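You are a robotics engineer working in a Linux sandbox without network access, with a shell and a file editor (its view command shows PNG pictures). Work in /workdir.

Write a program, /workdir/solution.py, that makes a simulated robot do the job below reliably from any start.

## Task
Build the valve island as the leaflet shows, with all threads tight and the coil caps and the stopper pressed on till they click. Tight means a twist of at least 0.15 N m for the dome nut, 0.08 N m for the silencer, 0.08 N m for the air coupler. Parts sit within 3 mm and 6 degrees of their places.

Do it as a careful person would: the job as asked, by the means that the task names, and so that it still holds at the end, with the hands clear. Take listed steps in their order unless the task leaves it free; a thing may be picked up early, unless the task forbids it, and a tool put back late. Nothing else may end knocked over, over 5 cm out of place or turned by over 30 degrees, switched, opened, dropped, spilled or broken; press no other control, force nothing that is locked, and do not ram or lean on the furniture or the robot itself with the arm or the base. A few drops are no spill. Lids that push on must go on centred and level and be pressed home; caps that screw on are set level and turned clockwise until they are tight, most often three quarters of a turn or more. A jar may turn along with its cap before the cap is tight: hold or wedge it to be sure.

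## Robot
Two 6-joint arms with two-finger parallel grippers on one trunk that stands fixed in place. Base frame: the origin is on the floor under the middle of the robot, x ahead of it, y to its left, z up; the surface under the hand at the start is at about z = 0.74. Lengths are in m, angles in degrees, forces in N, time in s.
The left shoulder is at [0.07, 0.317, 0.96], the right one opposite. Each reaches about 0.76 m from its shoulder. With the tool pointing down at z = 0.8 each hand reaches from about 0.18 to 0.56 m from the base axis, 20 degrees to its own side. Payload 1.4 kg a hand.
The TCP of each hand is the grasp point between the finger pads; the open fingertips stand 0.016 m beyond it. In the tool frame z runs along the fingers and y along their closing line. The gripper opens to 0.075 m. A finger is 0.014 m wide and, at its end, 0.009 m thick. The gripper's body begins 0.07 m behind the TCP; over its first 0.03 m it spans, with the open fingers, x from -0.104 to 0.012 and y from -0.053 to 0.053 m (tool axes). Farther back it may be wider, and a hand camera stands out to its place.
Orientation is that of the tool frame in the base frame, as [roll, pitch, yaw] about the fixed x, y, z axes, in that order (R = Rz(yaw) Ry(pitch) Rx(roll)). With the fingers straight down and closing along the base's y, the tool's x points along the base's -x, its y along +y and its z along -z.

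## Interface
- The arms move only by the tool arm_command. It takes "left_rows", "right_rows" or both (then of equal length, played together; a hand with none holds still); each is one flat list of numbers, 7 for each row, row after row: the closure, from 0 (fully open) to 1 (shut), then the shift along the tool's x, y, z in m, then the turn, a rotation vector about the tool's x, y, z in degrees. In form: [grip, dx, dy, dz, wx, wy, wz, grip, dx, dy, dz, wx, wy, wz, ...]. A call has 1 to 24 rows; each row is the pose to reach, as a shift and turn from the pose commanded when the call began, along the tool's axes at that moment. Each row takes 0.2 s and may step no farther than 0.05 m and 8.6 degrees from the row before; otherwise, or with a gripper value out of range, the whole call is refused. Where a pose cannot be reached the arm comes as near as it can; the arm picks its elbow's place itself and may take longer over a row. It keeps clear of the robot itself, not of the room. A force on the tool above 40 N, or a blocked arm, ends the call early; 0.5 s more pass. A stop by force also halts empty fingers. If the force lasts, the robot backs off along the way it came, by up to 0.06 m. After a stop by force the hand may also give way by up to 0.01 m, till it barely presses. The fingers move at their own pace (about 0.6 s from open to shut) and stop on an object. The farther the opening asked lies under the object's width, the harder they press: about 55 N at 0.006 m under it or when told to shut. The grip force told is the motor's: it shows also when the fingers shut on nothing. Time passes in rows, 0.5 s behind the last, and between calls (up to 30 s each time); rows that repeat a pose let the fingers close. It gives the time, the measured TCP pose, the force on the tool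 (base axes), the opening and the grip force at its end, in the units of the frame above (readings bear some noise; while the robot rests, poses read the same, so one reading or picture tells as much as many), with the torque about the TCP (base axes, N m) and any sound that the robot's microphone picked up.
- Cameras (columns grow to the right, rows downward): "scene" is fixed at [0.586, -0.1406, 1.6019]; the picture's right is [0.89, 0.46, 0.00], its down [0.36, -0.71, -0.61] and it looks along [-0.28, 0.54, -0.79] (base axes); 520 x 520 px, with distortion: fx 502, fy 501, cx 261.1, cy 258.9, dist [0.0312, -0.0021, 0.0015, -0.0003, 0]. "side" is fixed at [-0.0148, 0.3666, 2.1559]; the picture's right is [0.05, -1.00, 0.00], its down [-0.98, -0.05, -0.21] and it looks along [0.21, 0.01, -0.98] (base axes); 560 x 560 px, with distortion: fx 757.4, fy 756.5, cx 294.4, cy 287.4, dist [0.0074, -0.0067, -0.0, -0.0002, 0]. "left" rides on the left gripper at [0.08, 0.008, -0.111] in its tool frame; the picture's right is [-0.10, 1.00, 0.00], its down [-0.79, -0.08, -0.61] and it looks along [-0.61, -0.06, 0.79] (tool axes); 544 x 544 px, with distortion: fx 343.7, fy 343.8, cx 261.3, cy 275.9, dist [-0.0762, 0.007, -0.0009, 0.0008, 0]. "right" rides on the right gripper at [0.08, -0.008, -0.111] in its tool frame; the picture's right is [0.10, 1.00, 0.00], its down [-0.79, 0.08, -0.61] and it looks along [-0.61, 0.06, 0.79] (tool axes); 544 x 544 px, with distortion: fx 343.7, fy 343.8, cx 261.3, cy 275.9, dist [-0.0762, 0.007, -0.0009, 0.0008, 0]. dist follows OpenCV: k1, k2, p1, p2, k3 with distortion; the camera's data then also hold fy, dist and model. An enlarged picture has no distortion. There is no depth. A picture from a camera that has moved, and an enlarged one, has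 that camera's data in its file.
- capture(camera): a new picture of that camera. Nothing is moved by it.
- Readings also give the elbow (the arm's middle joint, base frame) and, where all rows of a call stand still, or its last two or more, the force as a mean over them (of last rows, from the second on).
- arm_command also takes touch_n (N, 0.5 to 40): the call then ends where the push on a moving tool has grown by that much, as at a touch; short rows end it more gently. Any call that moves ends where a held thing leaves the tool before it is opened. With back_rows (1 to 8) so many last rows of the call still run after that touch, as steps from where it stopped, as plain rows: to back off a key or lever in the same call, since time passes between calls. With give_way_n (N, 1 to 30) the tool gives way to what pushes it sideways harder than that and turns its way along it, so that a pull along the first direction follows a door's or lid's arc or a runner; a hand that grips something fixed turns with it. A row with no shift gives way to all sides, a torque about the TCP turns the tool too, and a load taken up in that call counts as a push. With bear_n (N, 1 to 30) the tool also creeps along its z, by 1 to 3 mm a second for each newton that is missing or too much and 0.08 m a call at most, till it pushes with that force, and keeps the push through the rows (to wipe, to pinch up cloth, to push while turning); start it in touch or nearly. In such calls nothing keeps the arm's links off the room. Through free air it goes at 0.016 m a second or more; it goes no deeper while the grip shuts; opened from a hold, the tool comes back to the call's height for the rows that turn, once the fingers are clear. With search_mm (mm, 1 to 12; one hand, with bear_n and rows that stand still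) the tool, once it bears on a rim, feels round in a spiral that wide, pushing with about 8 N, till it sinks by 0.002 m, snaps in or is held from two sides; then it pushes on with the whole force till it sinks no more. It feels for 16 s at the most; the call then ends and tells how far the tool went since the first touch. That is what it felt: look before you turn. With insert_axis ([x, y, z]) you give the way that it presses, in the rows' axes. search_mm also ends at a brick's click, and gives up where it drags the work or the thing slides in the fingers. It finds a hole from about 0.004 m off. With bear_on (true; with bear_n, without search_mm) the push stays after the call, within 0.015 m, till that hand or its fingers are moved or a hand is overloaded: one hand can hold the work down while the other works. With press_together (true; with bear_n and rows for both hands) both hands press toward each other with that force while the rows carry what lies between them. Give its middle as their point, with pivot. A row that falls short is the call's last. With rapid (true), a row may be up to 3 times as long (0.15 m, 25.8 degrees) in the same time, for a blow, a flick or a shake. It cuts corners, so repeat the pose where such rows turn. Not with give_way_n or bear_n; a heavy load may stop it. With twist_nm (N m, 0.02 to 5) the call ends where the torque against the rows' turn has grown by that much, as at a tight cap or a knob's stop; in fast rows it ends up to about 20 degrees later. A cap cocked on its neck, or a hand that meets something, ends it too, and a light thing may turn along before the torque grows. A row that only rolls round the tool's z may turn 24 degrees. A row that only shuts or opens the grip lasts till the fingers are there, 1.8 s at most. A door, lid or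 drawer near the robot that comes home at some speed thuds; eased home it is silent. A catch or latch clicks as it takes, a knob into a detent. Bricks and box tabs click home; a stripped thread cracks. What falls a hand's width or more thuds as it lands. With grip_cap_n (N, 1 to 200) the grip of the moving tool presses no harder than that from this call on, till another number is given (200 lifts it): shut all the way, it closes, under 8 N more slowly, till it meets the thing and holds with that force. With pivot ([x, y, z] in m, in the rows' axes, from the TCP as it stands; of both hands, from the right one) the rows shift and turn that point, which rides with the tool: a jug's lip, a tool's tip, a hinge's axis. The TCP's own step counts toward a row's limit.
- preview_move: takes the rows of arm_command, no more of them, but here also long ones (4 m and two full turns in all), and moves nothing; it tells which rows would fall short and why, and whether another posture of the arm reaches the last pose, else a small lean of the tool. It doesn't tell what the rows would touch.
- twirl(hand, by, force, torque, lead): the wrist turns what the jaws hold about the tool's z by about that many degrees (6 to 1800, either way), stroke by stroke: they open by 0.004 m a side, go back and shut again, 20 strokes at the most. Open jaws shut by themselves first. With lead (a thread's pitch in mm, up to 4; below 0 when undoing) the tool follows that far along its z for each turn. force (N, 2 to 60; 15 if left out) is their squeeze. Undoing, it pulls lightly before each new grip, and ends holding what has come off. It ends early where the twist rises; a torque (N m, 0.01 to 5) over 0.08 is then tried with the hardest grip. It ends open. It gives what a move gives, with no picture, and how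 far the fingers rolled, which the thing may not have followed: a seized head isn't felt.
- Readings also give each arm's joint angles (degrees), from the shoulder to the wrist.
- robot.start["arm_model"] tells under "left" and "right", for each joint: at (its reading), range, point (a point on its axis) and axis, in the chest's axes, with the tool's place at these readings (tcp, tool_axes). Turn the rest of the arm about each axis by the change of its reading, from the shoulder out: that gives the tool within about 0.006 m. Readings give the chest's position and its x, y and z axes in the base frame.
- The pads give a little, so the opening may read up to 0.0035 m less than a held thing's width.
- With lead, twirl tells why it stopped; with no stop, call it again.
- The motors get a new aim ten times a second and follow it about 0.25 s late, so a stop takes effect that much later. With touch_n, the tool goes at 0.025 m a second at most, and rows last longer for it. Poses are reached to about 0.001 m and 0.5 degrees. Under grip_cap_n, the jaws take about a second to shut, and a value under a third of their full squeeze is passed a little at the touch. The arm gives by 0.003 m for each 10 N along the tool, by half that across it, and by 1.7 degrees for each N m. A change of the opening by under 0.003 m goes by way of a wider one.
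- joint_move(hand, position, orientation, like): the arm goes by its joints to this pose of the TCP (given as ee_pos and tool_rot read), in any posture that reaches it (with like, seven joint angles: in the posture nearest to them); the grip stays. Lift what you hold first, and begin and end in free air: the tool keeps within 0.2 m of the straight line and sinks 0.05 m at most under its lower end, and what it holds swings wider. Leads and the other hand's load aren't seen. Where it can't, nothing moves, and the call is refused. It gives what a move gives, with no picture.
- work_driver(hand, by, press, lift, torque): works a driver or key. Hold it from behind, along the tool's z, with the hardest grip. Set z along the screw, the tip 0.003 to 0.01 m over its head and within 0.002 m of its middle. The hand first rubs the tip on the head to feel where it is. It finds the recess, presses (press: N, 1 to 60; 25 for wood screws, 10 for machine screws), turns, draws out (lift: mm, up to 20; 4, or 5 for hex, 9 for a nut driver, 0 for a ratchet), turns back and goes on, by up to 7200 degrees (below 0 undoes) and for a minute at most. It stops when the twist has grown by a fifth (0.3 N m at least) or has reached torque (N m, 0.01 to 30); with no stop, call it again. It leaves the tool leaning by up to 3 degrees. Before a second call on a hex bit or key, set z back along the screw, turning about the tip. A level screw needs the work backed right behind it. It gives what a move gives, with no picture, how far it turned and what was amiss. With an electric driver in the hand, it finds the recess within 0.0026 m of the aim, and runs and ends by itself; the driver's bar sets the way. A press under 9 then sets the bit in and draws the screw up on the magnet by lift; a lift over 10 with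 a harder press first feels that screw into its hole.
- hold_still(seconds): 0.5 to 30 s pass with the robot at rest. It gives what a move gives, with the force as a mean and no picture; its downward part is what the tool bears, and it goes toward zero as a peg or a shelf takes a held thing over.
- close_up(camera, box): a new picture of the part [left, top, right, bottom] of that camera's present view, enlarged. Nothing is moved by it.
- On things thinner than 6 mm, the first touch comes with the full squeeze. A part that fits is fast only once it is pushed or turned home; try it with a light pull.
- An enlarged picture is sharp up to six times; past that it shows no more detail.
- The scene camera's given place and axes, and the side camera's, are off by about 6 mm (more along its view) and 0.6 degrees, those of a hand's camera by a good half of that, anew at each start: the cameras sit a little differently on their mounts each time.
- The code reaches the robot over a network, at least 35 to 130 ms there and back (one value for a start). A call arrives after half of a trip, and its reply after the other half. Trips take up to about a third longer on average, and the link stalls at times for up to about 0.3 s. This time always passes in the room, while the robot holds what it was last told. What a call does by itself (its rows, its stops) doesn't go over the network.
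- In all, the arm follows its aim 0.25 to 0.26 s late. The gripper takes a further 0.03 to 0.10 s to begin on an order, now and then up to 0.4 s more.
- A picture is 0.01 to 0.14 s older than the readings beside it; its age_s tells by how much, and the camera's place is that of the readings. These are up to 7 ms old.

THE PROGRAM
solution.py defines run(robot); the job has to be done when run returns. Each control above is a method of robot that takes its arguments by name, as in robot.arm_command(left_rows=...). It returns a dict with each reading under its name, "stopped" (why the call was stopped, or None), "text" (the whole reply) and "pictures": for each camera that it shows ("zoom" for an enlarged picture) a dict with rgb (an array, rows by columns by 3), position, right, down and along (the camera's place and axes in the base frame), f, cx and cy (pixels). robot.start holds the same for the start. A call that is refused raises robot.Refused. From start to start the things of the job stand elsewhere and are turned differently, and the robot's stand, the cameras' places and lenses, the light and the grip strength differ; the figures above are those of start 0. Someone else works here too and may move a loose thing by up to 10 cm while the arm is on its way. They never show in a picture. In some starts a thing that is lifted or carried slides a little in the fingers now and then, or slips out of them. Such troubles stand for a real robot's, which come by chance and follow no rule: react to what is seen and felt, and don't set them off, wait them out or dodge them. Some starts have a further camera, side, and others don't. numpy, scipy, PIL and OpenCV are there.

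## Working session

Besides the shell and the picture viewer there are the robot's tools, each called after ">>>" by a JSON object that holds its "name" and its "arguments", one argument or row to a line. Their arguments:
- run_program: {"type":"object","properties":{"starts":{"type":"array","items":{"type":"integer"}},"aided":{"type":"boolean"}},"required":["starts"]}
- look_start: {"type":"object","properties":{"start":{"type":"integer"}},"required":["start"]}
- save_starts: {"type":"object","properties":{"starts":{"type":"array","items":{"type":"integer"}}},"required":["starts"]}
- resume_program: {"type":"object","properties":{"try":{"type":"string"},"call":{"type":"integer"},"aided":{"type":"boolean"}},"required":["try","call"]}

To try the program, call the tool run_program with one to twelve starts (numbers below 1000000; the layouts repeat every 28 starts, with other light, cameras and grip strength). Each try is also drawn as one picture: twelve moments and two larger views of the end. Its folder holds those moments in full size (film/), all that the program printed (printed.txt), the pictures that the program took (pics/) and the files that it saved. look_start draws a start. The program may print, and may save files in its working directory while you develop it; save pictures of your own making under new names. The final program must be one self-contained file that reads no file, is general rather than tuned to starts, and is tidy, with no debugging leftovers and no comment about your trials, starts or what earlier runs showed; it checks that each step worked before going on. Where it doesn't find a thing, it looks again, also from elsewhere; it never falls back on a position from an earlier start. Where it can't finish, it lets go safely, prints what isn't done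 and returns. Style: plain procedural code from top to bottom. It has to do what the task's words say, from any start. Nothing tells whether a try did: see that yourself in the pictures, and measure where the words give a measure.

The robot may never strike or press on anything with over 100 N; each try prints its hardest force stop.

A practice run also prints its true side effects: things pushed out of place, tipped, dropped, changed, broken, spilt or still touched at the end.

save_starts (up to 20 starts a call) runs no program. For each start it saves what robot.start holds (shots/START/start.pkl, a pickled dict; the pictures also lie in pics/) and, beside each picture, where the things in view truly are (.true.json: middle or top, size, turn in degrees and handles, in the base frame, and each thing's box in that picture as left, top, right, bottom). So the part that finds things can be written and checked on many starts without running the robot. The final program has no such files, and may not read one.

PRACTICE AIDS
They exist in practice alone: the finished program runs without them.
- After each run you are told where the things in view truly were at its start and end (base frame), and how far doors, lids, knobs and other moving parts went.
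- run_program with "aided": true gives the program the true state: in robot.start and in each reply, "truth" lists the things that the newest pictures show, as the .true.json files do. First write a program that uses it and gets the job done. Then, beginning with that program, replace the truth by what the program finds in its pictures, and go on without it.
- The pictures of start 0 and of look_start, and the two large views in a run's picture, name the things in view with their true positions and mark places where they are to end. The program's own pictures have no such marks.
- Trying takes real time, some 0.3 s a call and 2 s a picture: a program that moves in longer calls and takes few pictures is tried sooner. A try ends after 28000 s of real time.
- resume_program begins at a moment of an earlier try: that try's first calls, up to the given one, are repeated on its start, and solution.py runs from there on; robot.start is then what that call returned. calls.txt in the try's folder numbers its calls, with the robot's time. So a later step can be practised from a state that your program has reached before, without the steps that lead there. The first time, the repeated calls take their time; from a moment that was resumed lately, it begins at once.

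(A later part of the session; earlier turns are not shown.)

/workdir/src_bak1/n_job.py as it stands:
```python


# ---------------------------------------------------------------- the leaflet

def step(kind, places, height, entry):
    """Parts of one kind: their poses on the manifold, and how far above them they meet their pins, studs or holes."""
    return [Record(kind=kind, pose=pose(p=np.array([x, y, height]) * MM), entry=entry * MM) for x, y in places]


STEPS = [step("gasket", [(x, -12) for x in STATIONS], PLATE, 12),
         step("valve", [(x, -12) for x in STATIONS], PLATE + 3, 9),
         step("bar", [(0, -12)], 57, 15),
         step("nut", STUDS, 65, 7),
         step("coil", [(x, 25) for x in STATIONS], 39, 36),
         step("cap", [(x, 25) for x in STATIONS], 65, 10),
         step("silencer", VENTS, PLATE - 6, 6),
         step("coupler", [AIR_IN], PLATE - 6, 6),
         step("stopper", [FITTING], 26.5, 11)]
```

```bash
cd /workdir; wc -l src/*.py dev/*.py; cat src/i_routes.py
```

```text
   167 src/a_geometry.py
   156 src/b_shapes.py
    42 src/c_colours.py
   353 src/d_vision.py
   155 src/e_calibration.py
   147 src/f_motion.py
   262 src/g_finding.py
   210 src/h_looking.py
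   282 src/i_routes.py
   197 src/j_grasps.py
   225 src/k_handling.py
   204 src/l_mounting.py
   145 src/n_job.py
    66 dev/base0.py
     4 dev/build.py
    36 dev/cal1.py
    46 dev/cal2.py
    23 dev/cal3.py
    15 dev/cal4.py
    44 dev/colour0.py
    10 dev/data.py
    20 dev/det.py
    26 dev/det2.py
    55 dev/dims.py
    40 dev/dims2.py
   238 dev/e1.py
    65 dev/e2.py
    61 dev/e3.py
   100 dev/e4.py
    10 dev/e5.py
    14 dev/e6.py
    20 dev/ed.py
   123 dev/eng0.py
    23 dev/exp1.py
    21 dev/exp10.py
    16 dev/exp11.py
    46 dev/exp12.py
    10 dev/exp13.py
    47 dev/exp2.py
    28 dev/exp3.py
    21 dev/exp4.py
    11 dev/exp5.py
    33 dev/exp6.py
    22 dev/exp7.py
    38 dev/exp8.py
    65 dev/exp9.py
    19 dev/gmm.py
    11 dev/kin0.py
    53 dev/lag1.py
    32 dev/mkset.py
    28 dev/plan1.py
  2545 dev/prog.py
   127 dev/rig.py
    22 dev/self1.py
     6 dev/sh.py
    16 dev/sheet.py
     8 dev/show2.py
     7 dev/t.py
    58 dev/train.py
    29 dev/train2.py
    24 dev/truecam.py
     9 dev/tx.py
    67 dev/util.py
  7003 total


# ---------------------------------------------------------------- keeping clear of things

FIXED_COLUMNS = np.array([[0.0415, 0, 1, 0, 0.1265, 0.434, 0, 0.868, 0.795], [-0.04, 0, 1, 0, 0, 0, 0.05, 2.5, 0]])
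FOLDED = np.array([0, -5, 102, 72, 0, 0]) * DEG
PARKED = 95 * DEG


def hand_balls(opening):
    """Balls (x, y, z, radius) in the tool frame that hold the fingers, the gripper's body, the camera and the wrist."""
    balls = []
    for z in (16, 12.5, 9, 5, 1, -3, -8, -13, -19, -26, -34, -44, -58):
        heel, thick = np.interp(z, [-44, 16], [-95, -7]), np.interp(z, [-44, -2, 16], [21, 9, 5])
        balls += [(x, side * (opening / 2 / MM + y), z, 0.05 * (16 - z))
                  for x in np.linspace(heel, 7, 4) for y in (0.2 * thick, thick) for side in (-1, 1)]
    balls += [(x, y, -76, 12) for x in np.linspace(-98, 6, 6) for y in np.linspace(-47, 47, 6)]
    balls += [(x, y, -130, 21) for x in (72, 88) for y in (-10, 10)] + [(x, 0, -150, 16) for x in (20, 45)]
    balls += [(-44, 0, z, 52) for z in (-125, -170, -215)]
    return np.array(balls) * MM


def arm_balls(hand, q):
    """Middles and radii of coarse balls that hold a whole arm."""
    T, _, (base, lift, elbow, wrist, _, _) = linkage(hand, q)
    k = np.linspace(0, 1, 7)[:, None]
    hand_points = apply(T, np.array([[-44, 0, -170], [-44, 0, -120], [-44, 25, -70], [-44, -25, -70], [-15, 25, -20], [-15, -25, -20], [70, 0, -135]]) * MM)
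    return (np.vstack([base - 0.06 * UP, lift + (elbow - lift) * k, elbow + (wrist - elbow) * k, hand_points]),
            np.r_[np.full(15, 0.055), 0.06, 0.06, 0.065, 0.065, 0.04, 0.04, 0.035])


def obstacles(cell, without=()):
    return np.vstack([FIXED_COLUMNS] + [columns_of(t) for t in cell.things if all(t is not other for other in without)])


def clearance(columns, poses, balls):
    """The narrowest gap between the balls and the columns at each tool pose; gaps over 3 cm are not told apart."""
    gaps = np.full(len(poses), 0.03)
    for first in range(0, len(poses), 64):
        some = poses[first:first + 64]
        points = (balls[:, :3] @ some[:, :3, :3].transpose(0, 2, 1) + some[:, None, :3, 3]).astype(np.float32)
        low = points[..., 2] - balls[:, 3]
        x, y = points[..., 0], points[..., 1]
        for column in columns:
            reach = norm(column[4:6]) + column[6] + 0.03 + balls[:, 3]
            i, j = np.nonzero((low < column[7] + 0.03) & (abs(x - column[0]) < reach) & (abs(y - column[1]) < reach))
            if len(i):
                np.minimum.at(gaps, first + i, gap_to(column[None], points[i, j]) - balls[j, 3])
    return gaps


def above_table(poses, balls):
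    return (poses[:, 2, :3] @ balls[:, :3].T - balls[:, 3]).min(1) + poses[:, 2, 3] - TABLE


def room_in_joints(q):
    """How far postures are from the nearest joint limit."""
    return np.minimum(q - LOWEST, HIGHEST - q).min(-1)


def clear_of_itself(hand, postures):
    """Whether the hand keeps the distance from the platform, the shoulder and the upper arm that the robot insists on."""
    balls = hand_balls(0.04)
    balls = balls[balls[:, 0] < 0.06]
    clear = np.ones(len(postures), bool)
    for k, q in enumerate(postures):
        T, _, (base, lift, elbow, *_) = linkage(hand, q)
        if min(T[0, 3], T[0, 3] - 0.2 * T[0, 2]) < 0.33:
            points, own = apply(T, balls[:, :3]), np.vstack([np.linspace(base - 0.1 * UP, base, 4), np.linspace(lift, elbow, 8)])
            gaps = np.minimum(gap_to(FIXED_COLUMNS, points) - 0.01, (norm(points[:, None] - own) - np.repeat([0.082, 0.07], [4, 8])).min(1))
            clear[k] = (gaps > balls[:, 3]).all()
    return clear


def gaps_along(cell, hand, postures, columns):
    """The narrowest gap of the hand, its load and the forearm at each of some postures."""
    arm = cell.arms[hand]
    balls = np.vstack([hand_balls(max(arm.width, arm.opening)), np.c_[arm.load, np.zeros(len(arm.load))]])
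    poses = np.array([tool_pose(cell, hand, q=q) for q in postures])
    gaps = np.minimum(clearance(columns, poses, balls), above_table(poses, balls))
    forearms = np.array([arm_balls(hand, q)[0][8:15] for q in postures])
    gaps = np.minimum(gaps, gap_to(columns[columns[:, 7] > 0.85], forearms).min(1) - 0.055)
    return np.where(clear_of_itself(hand, postures), gaps, np.minimum(gaps, 0))


def raised(cell, hand, q, height):
    """The posture with the tool lifted to a height, and drawn in as far as that needs."""
    T = tool_pose(cell, hand, q=q)
    inward = (shoulder(hand) - T[:3, 3]) * [1, 1, 0]
    trials = joints_for(cell, hand, np.array([moved(T, UP * max(height - T[2, 3], 0) + inward * k) for k in np.arange(0, 0.4, 0.02)]))
    good = np.flatnonzero(room_in_joints(trials) > 0)
    return trials[good[0]] if len(good) else q


def route(cell, hand, goal, without=()):
    """Joint readings, row by row, on a short way to a posture that keeps clear of things."""
    arm, columns = cell.arms[hand], obstacles(cell, without)
    wanted = 0.022 if arm.calibrated else 0.03
    ends = gaps_along(cell, hand, [arm.q, goal], columns) - 3 * MM
    lifts = [[raised(cell, hand, q, height) for q in (arm.q, goal)] for height in (0.83, 0.87, 0.92, 0.98)]
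    folded = [FOLDED + q * [1, 0, 0, 0, 0, 1] for q in (arm.q, goal)]
    choices = [[], *lifts[:3], [lifts[1][0], (folded[0] + folded[1]) / 2, lifts[1][1]], lifts[3],
               [lifts[2][0], *folded, lifts[2][1]], [lifts[3][0], *folded, lifts[3][1]]]
    best, widest = None, -np.inf
    for stops in choices:
        stops = [arm.q, *stops, goal]
        rows = [q for a, b in zip(stops, stops[1:]) if norm(b - a) > 0.1 * DEG for q in swing(hand, a, b)] or [goal]
        fine = np.array([a + (b - a) * k for a, b in zip([arm.q] + rows, rows) for k in (0.5, 1)])
        places = np.array([forward(hand, q)[:3, 3] for q in [arm.q, *fine]])
        leeway = np.minimum(ends[0] + 0.3 * norm((places[1:] - places[0])[:, :2]), ends[1] + 0.3 * norm((places[1:] - places[-1])[:, :2]))
        margin = (gaps_along(cell, hand, fine, columns) - np.minimum(leeway, wanted)).min()
        if margin > widest:
            best, widest = rows, margin
        if margin >= -1e-6:
            break
    return best


def park(cell, hand):
    """Folds an arm away to its own side."""
    goal = FOLDED + [SIDE[hand] * PARKED, 0, 0, 0, 0, 0]
    if abs(cell.arms[hand].q - goal).max() > 8 * DEG:
        drive(cell, hand, [row(q) for q in route(cell, hand, goal)])


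def travel(cell, hand, goal, opening=None, without=(), ending=()):
    """Takes an arm to a posture and on through some more, after moving the other arm out of the way."""
    park(cell, "left" if hand == "right" else "right")
    *postures, before, last = [cell.arms[hand].q, *route(cell, hand, goal, without)]
    postures = [*postures, before, *[before + (last - before) * k for k in (0.55, 0.85, 1)], *ending][1:]
    return drive(cell, hand, [row(q, opening) for q in postures + postures[-1:]])


def viewpoints(cell, hand, target, distances, count, random):
    """Safe postures from which a hand's camera sees a point above its fingers, each with the direction of the view."""
    arm = cell.arms[hand]
    heading = np.arctan2(*(target - shoulder(hand))[1::-1])
    to_tool = inverse(camera_in_tool(cell, hand))
    poses = []
    for _ in range(count):
        R = turn(2, heading + random.uniform(-1.9, 1.9)) @ turn(1, random.uniform(-0.6, 0.5)) @ turn(0, random.uniform(-0.4, 0.4)) @ FINGERS_DOWN
        ray = np.array([random.uniform(-0.15, 0.15), random.uniform(-0.36, -0.2), 1])
        sight = apply(inverse(to_tool), ray / norm(ray) * random.uniform(*distances))
        poses.append(pose(R, target - R @ sight))
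    poses = np.array(poses)
    q = joints_for(cell, hand, poses)
    rays = target - (poses @ inverse(to_tool))[:, :3, 3]
    rays /= norm(rays)[:, None]
    balls = hand_balls(FULL_OPENING) + [0, 0, 0, 0 if arm.calibrated else 0.03]
    good = (room_in_joints(q) > 8 * DEG) & (rays[:, 2] < -0.62) & (above_table(poses, balls) > 0.04)
    good[good] = clearance(obstacles(cell), poses[good], balls) > 0.025
    good &= (q[:, 1] > -15 * DEG) & (q[:, 0] * SIDE[hand] > -70 * DEG)
    good[good] = clear_of_itself(hand, q[good])
    return q[good], rays[good]


# ---------------------------------------------------------------- getting to know the place

def calibrate(cell, hand):
    """Looks at the manifold from several postures and at the fingertips, till the arm's errors are known."""
    arm, random = cell.arms[hand], np.random.default_rng(1)
    visited, found = [], 0
    for attempt in range(9):
        target = apply(manifold_pose(cell), np.array([0, 0, PLATE * MM]))
        q, rays = viewpoints(cell, hand, target, (0.2, 0.32) if found else (0.3, 0.36), 1500, random)
        if not len(q):
            continue
        if found:
            novelty = np.min([norm((q - other) * [1.5, 1, 1, 1, 1, 0.5]) for other in visited], 0)
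            goal = q[(novelty - 0.15 * norm(q - arm.q)).argmax()]
        else:
            goal = q[(rays[:, 2] + 0.2 * norm(q[:, 4:]) + 0.3 * attempt * random.random(len(q))).argmin()]
        travel(cell, hand, goal, 0.075 if attempt % 2 else 0.06)
        visited.append(goal)
        if attempt < 3:
            measure_fingers(cell, hand)
        found += measure_manifold(cell, shoot(cell, hand)) is not None
        arm.calibrated = found >= 3
        if found == 6:
            return True
    return arm.calibrated


def get_bearings(cell):
    """Finds the manifold and the leaflet, calibrates both arms and the scene camera, and gives the scene's view."""
    for hand in SIDE:
        park(cell, hand)
    view = scene_view(cell, table_places(pose(p=TABLE * UP), (0.12, 0.9), (-0.75, 0.9)))
    work = find_manifold(view, np.array([0.4, 0.1, TABLE]), 0.42, 0.5 * DEG)
    seen = inverse(view.pose) @ work.pose
    set_manifold(cell, work.pose, 7 * MM)
    cell.things = [work]
    refresh(cell)
    view.pose, cell.bench = work.pose @ inverse(seen), bench_of(work.pose)
    leaflet = find_leaflet(view, cell.things)
    cell.things.append(leaflet)
    beside = inverse(work.pose) @ leaflet.pose
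    for hand in sorted(SIDE, key=lambda hand: SIDE[hand] * work.pose[1, 3]):
        calibrate(cell, hand)
    learn(cell, lambda x, now=cell.x[MANIFOLD].copy(): x[MANIFOLD] - now, np.eye(3) / (0.05 * MM) ** 2)
    view.pose = cell.lenses["scene"].pose = work.pose @ inverse(seen)
    cell.bench, leaflet.pose = bench_of(work.pose), work.pose @ beside
    return view


def shortfall(cell, kind):
    """How many things of a kind are yet to be found."""
    return WANTED.get(kind, 1) - sum(thing.kind == kind for thing in cell.things)


def take_stock(cell, view):
    """Drops the loose things that a view should show and does not, or that were in doubt, and adds those that it shows anew."""
    for thing in [t for t in cell.things if t.seat is None and t.kind != "leaflet" and in_front(view, t)]:
        rating = rate(view, thing, others_than(cell, thing), 4 * MM)[0]
        if rating.seen > 0.55 and (thing.edges < 0.48 or not convincing(rating, thing.edges) if thing.kind in WANTED else rating.fit < 0.45):
            cell.things = others_than(cell, thing)
    for thing in discover(view, cell.things, cell.bench):
        loose = any(t.kind == thing.kind and t.seat is None for t in cell.things)
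        if shortfall(cell, thing.kind) > 0 or loose and thing.edges > 0.6 and thing.rating.seen > 0.8:
            cell.things.append(thing)


def survey(cell):
    """Folds both arms away and finds the loose things anew with the scene camera; gives its view."""
    for hand in SIDE:
        park(cell, hand)
    view = scene_view(cell, table_places(cell.bench, (-0.62, 0.62), (-0.2, 0.42)))
    take_stock(cell, view)
    return view


def in_plain_view(cell, view, places):
    """Whether a view would show a small part at each of some places on the table."""
    pixels = pixels_of(view, places + 8 * MM * UP)
    covered = (paint_things(view, cell.things) | view.hidden).astype(np.float32)
    near = norm(places - view.pose[:3, 3]) < view.f[0] / 850
    return in_sight(view, pixels, 20) & (sample(covered, pixels) == 0) & near & ((places - view.pose[:3, 3]) @ view.pose[:3, 2] > 0)


def look_at(cell, target, distances):
    """Takes a hand to where its camera looks steeply down on a point, and gives its picture, or None."""
    for hand in sorted(working_hands(cell), key=lambda hand: norm(target - shoulder(hand))):
        q, rays = viewpoints(cell, hand, target, distances, 600, cell.random)
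        if len(q):
            travel(cell, hand, q[(rays[:, 2] + 0.1 * norm(q - cell.arms[hand].q) + 0.15 * cell.random.random(len(q))).argmin()], FULL_OPENING)
            return shoot(cell, hand)
    return None


def search(cell, view, enough, looks):
    """Looks over the table with the hands' cameras, first where a scene view is blind or in doubt, till enough() holds."""
    places = table_places(cell.bench, (-0.54, 0.54), (-0.14, 0.32))
    x, y, _ = apply(inverse(cell.bench), places).T
    need = np.exp(-np.maximum(abs(x) - 0.36, 0) / 0.08 - np.maximum(abs(y - 0.08) - 0.15, 0) / 0.06)
    need *= np.where(in_plain_view(cell, view, places) | (gap_to(obstacles(cell)[1:], places) < 0), 1, 4)
    doubted = [t for t in cell.things if t.kind in WANTED and t.seat is None and t.edges < 0.55]
    for thing in filter(None, doubted + [cell.handled]):
        need += 12 * np.exp(-norm((places - middle_of(thing))[:, :2]) / 0.04)
    near = norm(places[:, None] - places) < 0.09
    for attempt in range(looks):
        if enough():
            return
        k = (near @ need).argmax()
        view = look_at(cell, places[k], (0.22, 0.3))
        need[near[k]] *= 0.4
        if view is not None:
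            take_stock(cell, view)
            need[in_plain_view(cell, view, places)] *= 0.25


def new_cell(robot):
    start = robot.start
    lenses = {name: view_of(start["pictures"][name]) for name in ("scene", "left", "right")}
    for lens in lenses.values():
        lens.tables = []
    size = PART.stop
    cell = Record(robot=robot, arms={hand: new_arm(hand, start) for hand in SIDE}, lenses=lenses, clock=0.0, sounds="",
                  things=[], work=MODELS["manifold"], tried=[], handled=None, random=np.random.default_rng(0),
                  x=np.zeros(size), P=np.zeros((size, size)), manifold_start=np.eye(4), part_start=np.eye(4), holder=None)
    for where in ARM_STATE.values():
        cell.x[where], cell.P[where, where] = ARM_USUAL, np.diag(ARM_DOUBT) ** 2
    return cell
```

```bash
cd /workdir; cat src/n_job.py; cat dev/rig.py; cat dev/exp13.py
```

```text
# ---------------------------------------------------------------- the leaflet

def step(kind, places, height, entry, rest=0):
    """Parts of one kind: their poses on the manifold, and how far above them they meet their pins or holes, and their threads."""
    return [Record(kind=kind, pose=pose(p=np.array([x, y, height]) * MM), entry=entry * MM, rest=rest * MM) for x, y in places]


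STEPS = [step("gasket", [(x, -12) for x in STATIONS], PLATE, 12),
         step("valve", [(x, -12) for x in STATIONS], PLATE + 3, 9),
         step("bar", [(0, -12)], 57, 15),
         step("nut", STUDS, 65, 7.1, 5.9),
         step("coil", [(x, 25) for x in STATIONS], 39, 36),
         step("cap", [(x, 25) for x in STATIONS], 65, 10),
         step("silencer", VENTS, PLATE - 6, 6, 3),
         step("coupler", [AIR_IN], PLATE - 6, 6.9, 4.2),
         step("stopper", [FITTING], 26.5, 11)]


def occupant(cell, seat):
    """The part that is on a seat, if any."""
    return next((t for t in cell.things if t.kind == seat.kind and t.seat is not None and norm((t.seat - seat.pose)[:2, 3]) < 5 * MM), None)


def is_done(cell, seat):
    return occupant(cell, seat) is not None and occupant(cell, seat).fast


def loose_parts(cell, kind):
    return [t for t in cell.things if t.kind == kind and t.seat is None]


def adopt(cell, seat):
    """A part that is taken for loose but stands square on a seat becomes that seat's, yet to be fastened."""
    for thing in loose_parts(cell, seat.kind):
        own = inverse(manifold_pose(cell)) @ thing.pose
        height = (own - seat.pose)[2, 3]
        if seat.kind in THREADED + PRESSED and norm((own - seat.pose)[:2, 3]) < 3 * MM and own[2, 2] > 0.99 and height < seat.entry + MM:
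            thing.seat = pose(turn(2, np.arctan2(own[1, 0], own[0, 0])), seat.pose[:3, 3] + UP * np.clip(height, 0, seat.rest))
            thing.fast = False
            return thing
    return None


def free_hands(cell):
    """Lets go of what is held, on its seat or on the table, and draws the open fingers up."""
    if cell.holder is not None and cell.arms[cell.holder].width > 3 * MM:
        if cell.handled.seat is None:
            glide(cell, cell.holder, [backed_off(tool_pose(cell, cell.holder), 20 * MM)], last=0.015)
            put_aside(cell, cell.handled)
        else:
            let_go(cell, cell.holder, cell.handled)
    cell.holder = None
    for hand, arm in cell.arms.items():
        arm.load = np.zeros((0, 3))
        if arm.opening == 0:
            work_fingers(cell, hand, min(arm.width + 10 * MM, FULL_OPENING))
        if tool_pose(cell, hand)[2, 3] < TABLE + 0.1:
            glide(cell, hand, [backed_off(tool_pose(cell, hand), HOVER)], last=0.015)


def recover(cell):
    """After a mishap: frees the hands, forgets where the parts near it were, and looks anew."""
    free_hands(cell)
    if cell.handled is not None:
        place = middle_of(cell.handled)
        cell.things = [t for t in cell.things if t.seat is not None or t.kind not in WANTED or norm(middle_of(t) - place) > 0.08]
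    loosen_manifold(cell, 2 * MM)
    survey(cell)


def fetch(cell, seat):
    """Takes a loose part a step toward a seat; gives it once it has entered there, still held."""
    if not loose_parts(cell, seat.kind):
        search(cell, survey(cell), lambda: loose_parts(cell, seat.kind), 20)
    if not loose_parts(cell, seat.kind):
        raise RuntimeError(f"no {seat.kind} is to be found")
    plan = plan_move(cell, loose_parts(cell, seat.kind), seat)
    if plan is None:
        raise RuntimeError(f"no grasp is open on a {seat.kind}")
    if not take(cell, plan):
        return None
    if plan.spot is not None:
        return set_down(cell, plan.hand, plan.thing, plan.spot)
    enter(cell, plan, seat)
    return plan.thing


def work_on(cell, seat):
    """Does the next thing that a seat needs: finds a part, moves it nearer, or fits and fastens it."""
    cell.sounds = ""
    thing = occupant(cell, seat) or adopt(cell, seat) or fetch(cell, seat)
    if thing is None:
        return
    cell.handled, hand = thing, cell.holder
    if thing.kind in THREADED:
        if hand is not None:
            start_thread(cell, hand, thing)
        hand = screw_in(cell, hand, thing, seat)
    elif thing.kind in PRESSED:
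        if hand is None:
            stroke = plan_stroke(cell, thing, SITES[thing.kind], STROKE_STEP, None)
            hand = stroke.hand
            grip_seated(cell, hand, thing, stroke.grip, stroke.site)
        press_home(cell, hand, thing)
        let_go(cell, hand, thing)
    elif hand is not None:
        bear_down(cell, hand, over_seat(cell, thing.seat, 0), 3)
        let_go(cell, hand, thing)
        thing.fast = True
    else:
        thing.seat = None
        return
    check_seat(cell, hand, thing, seat)


def finish_seat(cell, seat):
    """Works on a seat till it is done, or too many tries have failed."""
    for attempt in range(12):
        try:
            work_on(cell, seat)
        except (RuntimeError, cell.robot.Refused) as mishap:
            print(f"{seat.kind}: {mishap}")
            recover(cell)
        if is_done(cell, seat):
            return
    raise RuntimeError(f"the {seat.kind} could not be fitted")


def run(robot):
    cell = new_cell(robot)
    try:
        view = get_bearings(cell)
        take_stock(cell, view)
        search(cell, view, lambda: all(shortfall(cell, kind) <= 0 for kind in WANTED), 8)
        for seat in itertools.chain(*STEPS):
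            finish_seat(cell, seat)
    except (RuntimeError, robot.Refused) as mishap:
        print(f"Giving up: {mishap}")
        free_hands(cell)
    for hand in SIDE:
        park(cell, hand)
    missing = [seat.kind for seat in itertools.chain(*STEPS) if not is_done(cell, seat)]
    print("Not done: " + ", ".join(missing) if missing else "The valve island is built.")
# development wrapper: logs calls, keeps pictures with their cameras, saves checkpoints
import os;os.environ['OMP_NUM_THREADS']=os.environ['OPENBLAS_NUM_THREADS']='1'
import sys,time,pickle,json,traceback,copy
sys.path.insert(0,'/workdir/dev')
import numpy as np,cv2,types
cv2.setNumThreads(1)
import build
prog=types.ModuleType('prog');sys.modules['prog']=prog;SRC=build.source();open('prog_used.py','w').write(SRC);exec(compile(SRC,os.path.abspath('prog_used.py'),'exec'),prog.__dict__)
from prog import *
np.set_printoptions(precision=2,suppress=True,linewidth=200)
LOG=open('log.txt','w');T0=time.time()
G=types.SimpleNamespace(calls=0,clock=0,truth=None,n=0,last=None)
def log(*a):
    print('[%d %.0f/%.0f/%.0f]'%(G.calls,G.clock,time.time()-T0,time.process_time()),*a,file=LOG);LOG.flush()
class Proxy:
    def __init__(s,r):s.r=r;s.start=r.start;s.Refused=r.Refused;G.truth=r.start.get('truth');s.f=open('texts.txt','w')
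    def __getattr__(s,n):
        f=getattr(s.r,n)
        def call(**k):
            try:r=f(**k)
            finally:G.calls+=1
            G.clock=r.get('clock',G.clock);G.truth=r.get('truth') or G.truth;G.last=r
            print(G.calls,n,{a:(len(b)//7 if 'rows' in a and isinstance(b,list) else b) for a,b in k.items()},'\n',r['text'] if n not in('capture','close_up') else '',file=s.f);s.f.flush()
            if r.get('stopped'):log('  STOP',n,r['stopped'])
            if 'heard:' in r['text']:log('  HEARD',r['text'].partition('heard:')[2].partition('\n')[0])
            return r
        return call
def keep(name,obj):pickle.dump(obj,open(name+'.pkl','wb'))
def snap(cell):
    c=copy.copy(cell);c.robot=None;return c
def pack(v):
    u=copy.copy(v);u.rgb=cv2.imencode('.jpg',v.rgb,[1,97,cv2.IMWRITE_JPEG_SAMPLING_FACTOR,cv2.IMWRITE_JPEG_SAMPLING_FACTOR_444])[1];u.hidden=cv2.imencode('.png',v.hidden)[1];return u
def light(cell):
    c=snap(cell);c.work=None;c.lenses={k:Record(**{**vars(l),'rgb':np.zeros((len(l.rgb),1,3),np.uint8),'hidden':np.zeros((len(l.rgb),1),np.uint8)}) for k,l in c.lenses.items()};return c
def hook(name):
    def deco(w):
        f=getattr(prog,name);g=lambda *a,**k:w(f,*a,**k);setattr(prog,name,g);globals()[name]=g;return g
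    return deco
DRIVES=open('drives.pkl','wb');os.makedirs('m',exist_ok=True)
NAME={id(m):k for k,m in MODELS.items()}
@hook('fit_edges')
def _(f,*a,**k):
    r=f(*a,**k)
    if r is not None and (getattr(G,'fit',None) is None or r.quality>G.fit.quality):G.fit=r
    return r
@hook('learn_fit')
def _(f,*a,**k):
    G.strain=f(*a,**k);return G.strain
@hook('measure')
def _(f,cell,view,shape,place,*a,**k):
    G.n+=1;G.fit=None;G.strain=-1;name='work' if shape is cell.work else NAME.get(id(shape),'fingers');before=inverse(camera_pose(cell,view.hand))@place(cell.x)
    keep('m/%03d'%G.n,dict(cell=light(cell),view=pack(view),name=name,others=a[0] if a else k.get('others',()),call=G.calls))
    r=f(cell,view,shape,place,*a,**k);after=inverse(camera_pose(cell,view.hand))@place(cell.x);d=unshift(inverse(before)@after)
    im=view.rgb[:,:,::-1].copy();im[view.hidden>0]=im[view.hidden>0]*.8+[40,0,0]
    if G.fit is not None:
        for p in project(view,apply(G.fit.pose,G.fit.edges.points)):cv2.circle(im,tuple(int(round(x*16)) for x in p),12,(0,0,255) if r is None else (255,0,255),-1,cv2.LINE_AA,4)
    cv2.imwrite('m/%03d_%s.jpg'%(G.n,name),im)
    log('  measure',G.n,name,'OK' if r else 'FAIL','q %.2f sup %d strain %.1f'%((G.fit.quality,G.fit.support,G.strain) if G.fit else (0,0,0)),'moved',d[:3]/MM,d[3:]/DEG)
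    return r
@hook('drive')
def _(f,cell,hand,rows,*a,**k):
    arm=cell.arms[hand];b=dict(hand=hand,q0=arm.q,aim0=arm.aim,lag0=arm.lag.copy(),lean0=arm.lean,t0=cell.clock,rows=[(r.q,r.push) for r in rows],opt=k,load=len(arm.load))
    r=f(cell,hand,rows,*a,**k);pickle.dump(dict(b,q1=arm.q,aim1=arm.aim,lag1=arm.lag.copy(),t1=cell.clock,extra=cell.extra,F=arm.force),DRIVES);DRIVES.flush();e=(forward(hand,arm.q)-forward(hand,rows[-1].q))[:3,3]
    log('  drive',hand,len(rows),k or '','err',e/MM,'dq',(arm.q-rows[-1].q)/DEG,'F',arm.force,'Mz %.2f'%arm.moment[2],'w %.1f'%(arm.width/MM),'z %.1f'%((tool_pose(cell,hand)[2,3]-TABLE)/MM),'T' if cell.extra>SETTLING_TIME else '');return r
def guarded(f):
    def run(robot):
        try:f(Proxy(robot))
        except Exception:log(traceback.format_exc());print(traceback.format_exc()[-600:])
        log('end')
    return run
def checkpoint(name,cell,**k):
    keep('ck_'+name,dict(cell=snap(cell),calls=G.calls,**k));log('CHECKPOINT',name,G.calls)
def restore(robot,path):
    d=pickle.load(open('/workdir/runs/'+path+'.pkl','rb'));d['cell'].robot=robot;d['cell'].clock=robot.start['clock']-time.process_time();G.calls=d['calls'];return Record(**d)
def brief(cell,plan):
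    e=seat_error(cell,plan.seat);arm=cell.arms[plan.hand]
    return 'off %s %s F %s M %s w %.1f'%(e[:3]/MM,e[3:]/DEG,arm.force,arm.moment,arm.width/MM)
def pl(p):return 'plan %s %s cost %.1f site %s tilt %.0f %s'%(p.thing.kind,p.hand,p.cost,p.grasp.site.point/MM,np.arccos(-p.grasp.taken[2,2])/DEG,'relay' if p.spot is not None else '') if p else 'no plan'

START=int(os.getcwd().split('start')[-1]) if 'start' in os.getcwd() else 0
def where(t):return '%s %s up %s'%(t.kind,np.round(t.pose[:3,3]/MM-[0,0,740]),t.pose[2,:3])
@hook('plan_move')
def _(f,cell,*a,**k):
    p=f(cell,*a,**k);log(pl(p),where(p.thing) if p else '');return p
@hook('work_on')
def _(f,cell,seat):
    log('WORK',seat.kind,seat.pose[:2,3]/MM);G.seat=seat
    try:return f(cell,seat)
    except Exception as e:
        log('MISHAP',repr(e),'in',[x.name for x in traceback.extract_tb(e.__traceback__) if x.name not in('_','<lambda>')][1:]);keep('mishap%d'%G.calls,light(cell));raise
@hook('enter')
def _(f,cell,plan,*a):
    G.plan=plan;G.looks=0;r=f(cell,plan,*a);log('ENTERED',plan.thing.kind,'tries',G.looks//2,brief(cell,plan));return r
@hook('look_at_seat')
def _(f,cell,*a,**k):
    r=f(cell,*a,**k);G.looks+=1;log('  seat',brief(cell,G.plan));return r
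@hook('check_seat')
def _(f,cell,hand,thing,*a):
    seat=pose(thing.seat[:3,:3],a[0].pose[:3,3])
    try:return f(cell,hand,thing,*a)
    finally:e=seat_error(cell,seat);log('CHECK',thing.kind,e[:3]/MM,e[3:]/DEG,'manifold',cell.x[MANIFOLD]/[MM,MM,DEG])
@hook('shut_on')
def _(f,cell,hand,thing,place):
    o=cell.arms[hand].width;d=(inverse(tool_pose(cell,hand))@thing.pose)
    try:return f(cell,hand,thing,place)
    finally:log('  shut',thing.kind,'from %.1f to %.1f (%.1f)'%(o/MM,cell.arms[hand].width/MM,place.width/MM),'site in tool',apply(d,place.point)/MM)
@hook('take_stock')
def _(f,cell,view,*a):
    old=list(cell.things);G.stock=getattr(G,'stock',0)+1;keep('stock%02d'%G.stock,dict(cell=light(cell),view=pack(view)));r=f(cell,view,*a)
    gone=[t for t in old if all(t is not u for u in cell.things)];new=[t for t in cell.things if all(t is not u for u in old)]
    log('STOCK',G.stock,view.hand,'gone',[where(t) for t in gone],'new',[where(t) for t in new] if len(new)<9 else len(new),'missing',{k:n-sum(t.kind==k for t in cell.things) for k,n in WANTED.items() if n!=sum(t.kind==k for t in cell.things)});return r
@hook('plan_stroke')
def _(f,cell,*a):
    r=f(cell,*a);log(' stroke',r.hand,'angle %.0f tilt %.0f w %.0f'%(r.angle/DEG,np.arccos(-r.grip[2,2])/DEG,r.site.width/MM),'manifold',cell.x[MANIFOLD]/[MM,MM,DEG]);return r
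@hook('turn_held')
def _(f,cell,hand,thing,*a,**k):
    T=tool_pose(cell,hand);r=f(cell,hand,thing,*a,**k);d=unshift(tool_pose(cell,hand)@inverse(T))[5];d=d if d<.5 else d-2*np.pi;thing.total=getattr(thing,'total',0)-d
    e=seat_error(cell,thing.seat);log(' turned %.0f total %.0f'%(-d/DEG,thing.total/DEG),'twist %.2f'%a[-1],r,'off',e[:3]/MM,e[3:5]/DEG,'F',cell.arms[hand].force,'M',cell.arms[hand].moment,'w %.1f'%(cell.arms[hand].width/MM));return r
@hook('start_thread')
def _(f,cell,hand,thing):
    G.pull=tool_pose(cell,hand)[2,3];return f(cell,hand,thing)
@hook('let_go')
def _(f,cell,hand,thing):
    if getattr(G,'pull',None):log(' PULL rose %.1f'%((tool_pose(cell,hand)[2,3]-G.pull)/MM),'F',cell.arms[hand].force);G.pull=None
    return f(cell,hand,thing)
def opening(robot):
    cell=new_cell(robot);view=get_bearings(cell);take_stock(cell,view);search(cell,view,lambda:all(shortfall(cell,kind)<=0 for kind in WANTED),8);keep('opening',light(cell));log('OPENED');return cell
from rig import *
@guarded
def run(robot):
    cell=opening(robot)
    todo=[STEPS[6][:1],STEPS[7]+STEPS[8],STEPS[2]+STEPS[3][:1]][[6,11,13,14,15,19,20,22,23,25,26,2].index(START)%3]
    for s in todo:
        for k in range(4):
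            try:
                if not is_done(cell,s) and G.clock<750:work_on(cell,s)
            except RuntimeError:recover(cell)
```

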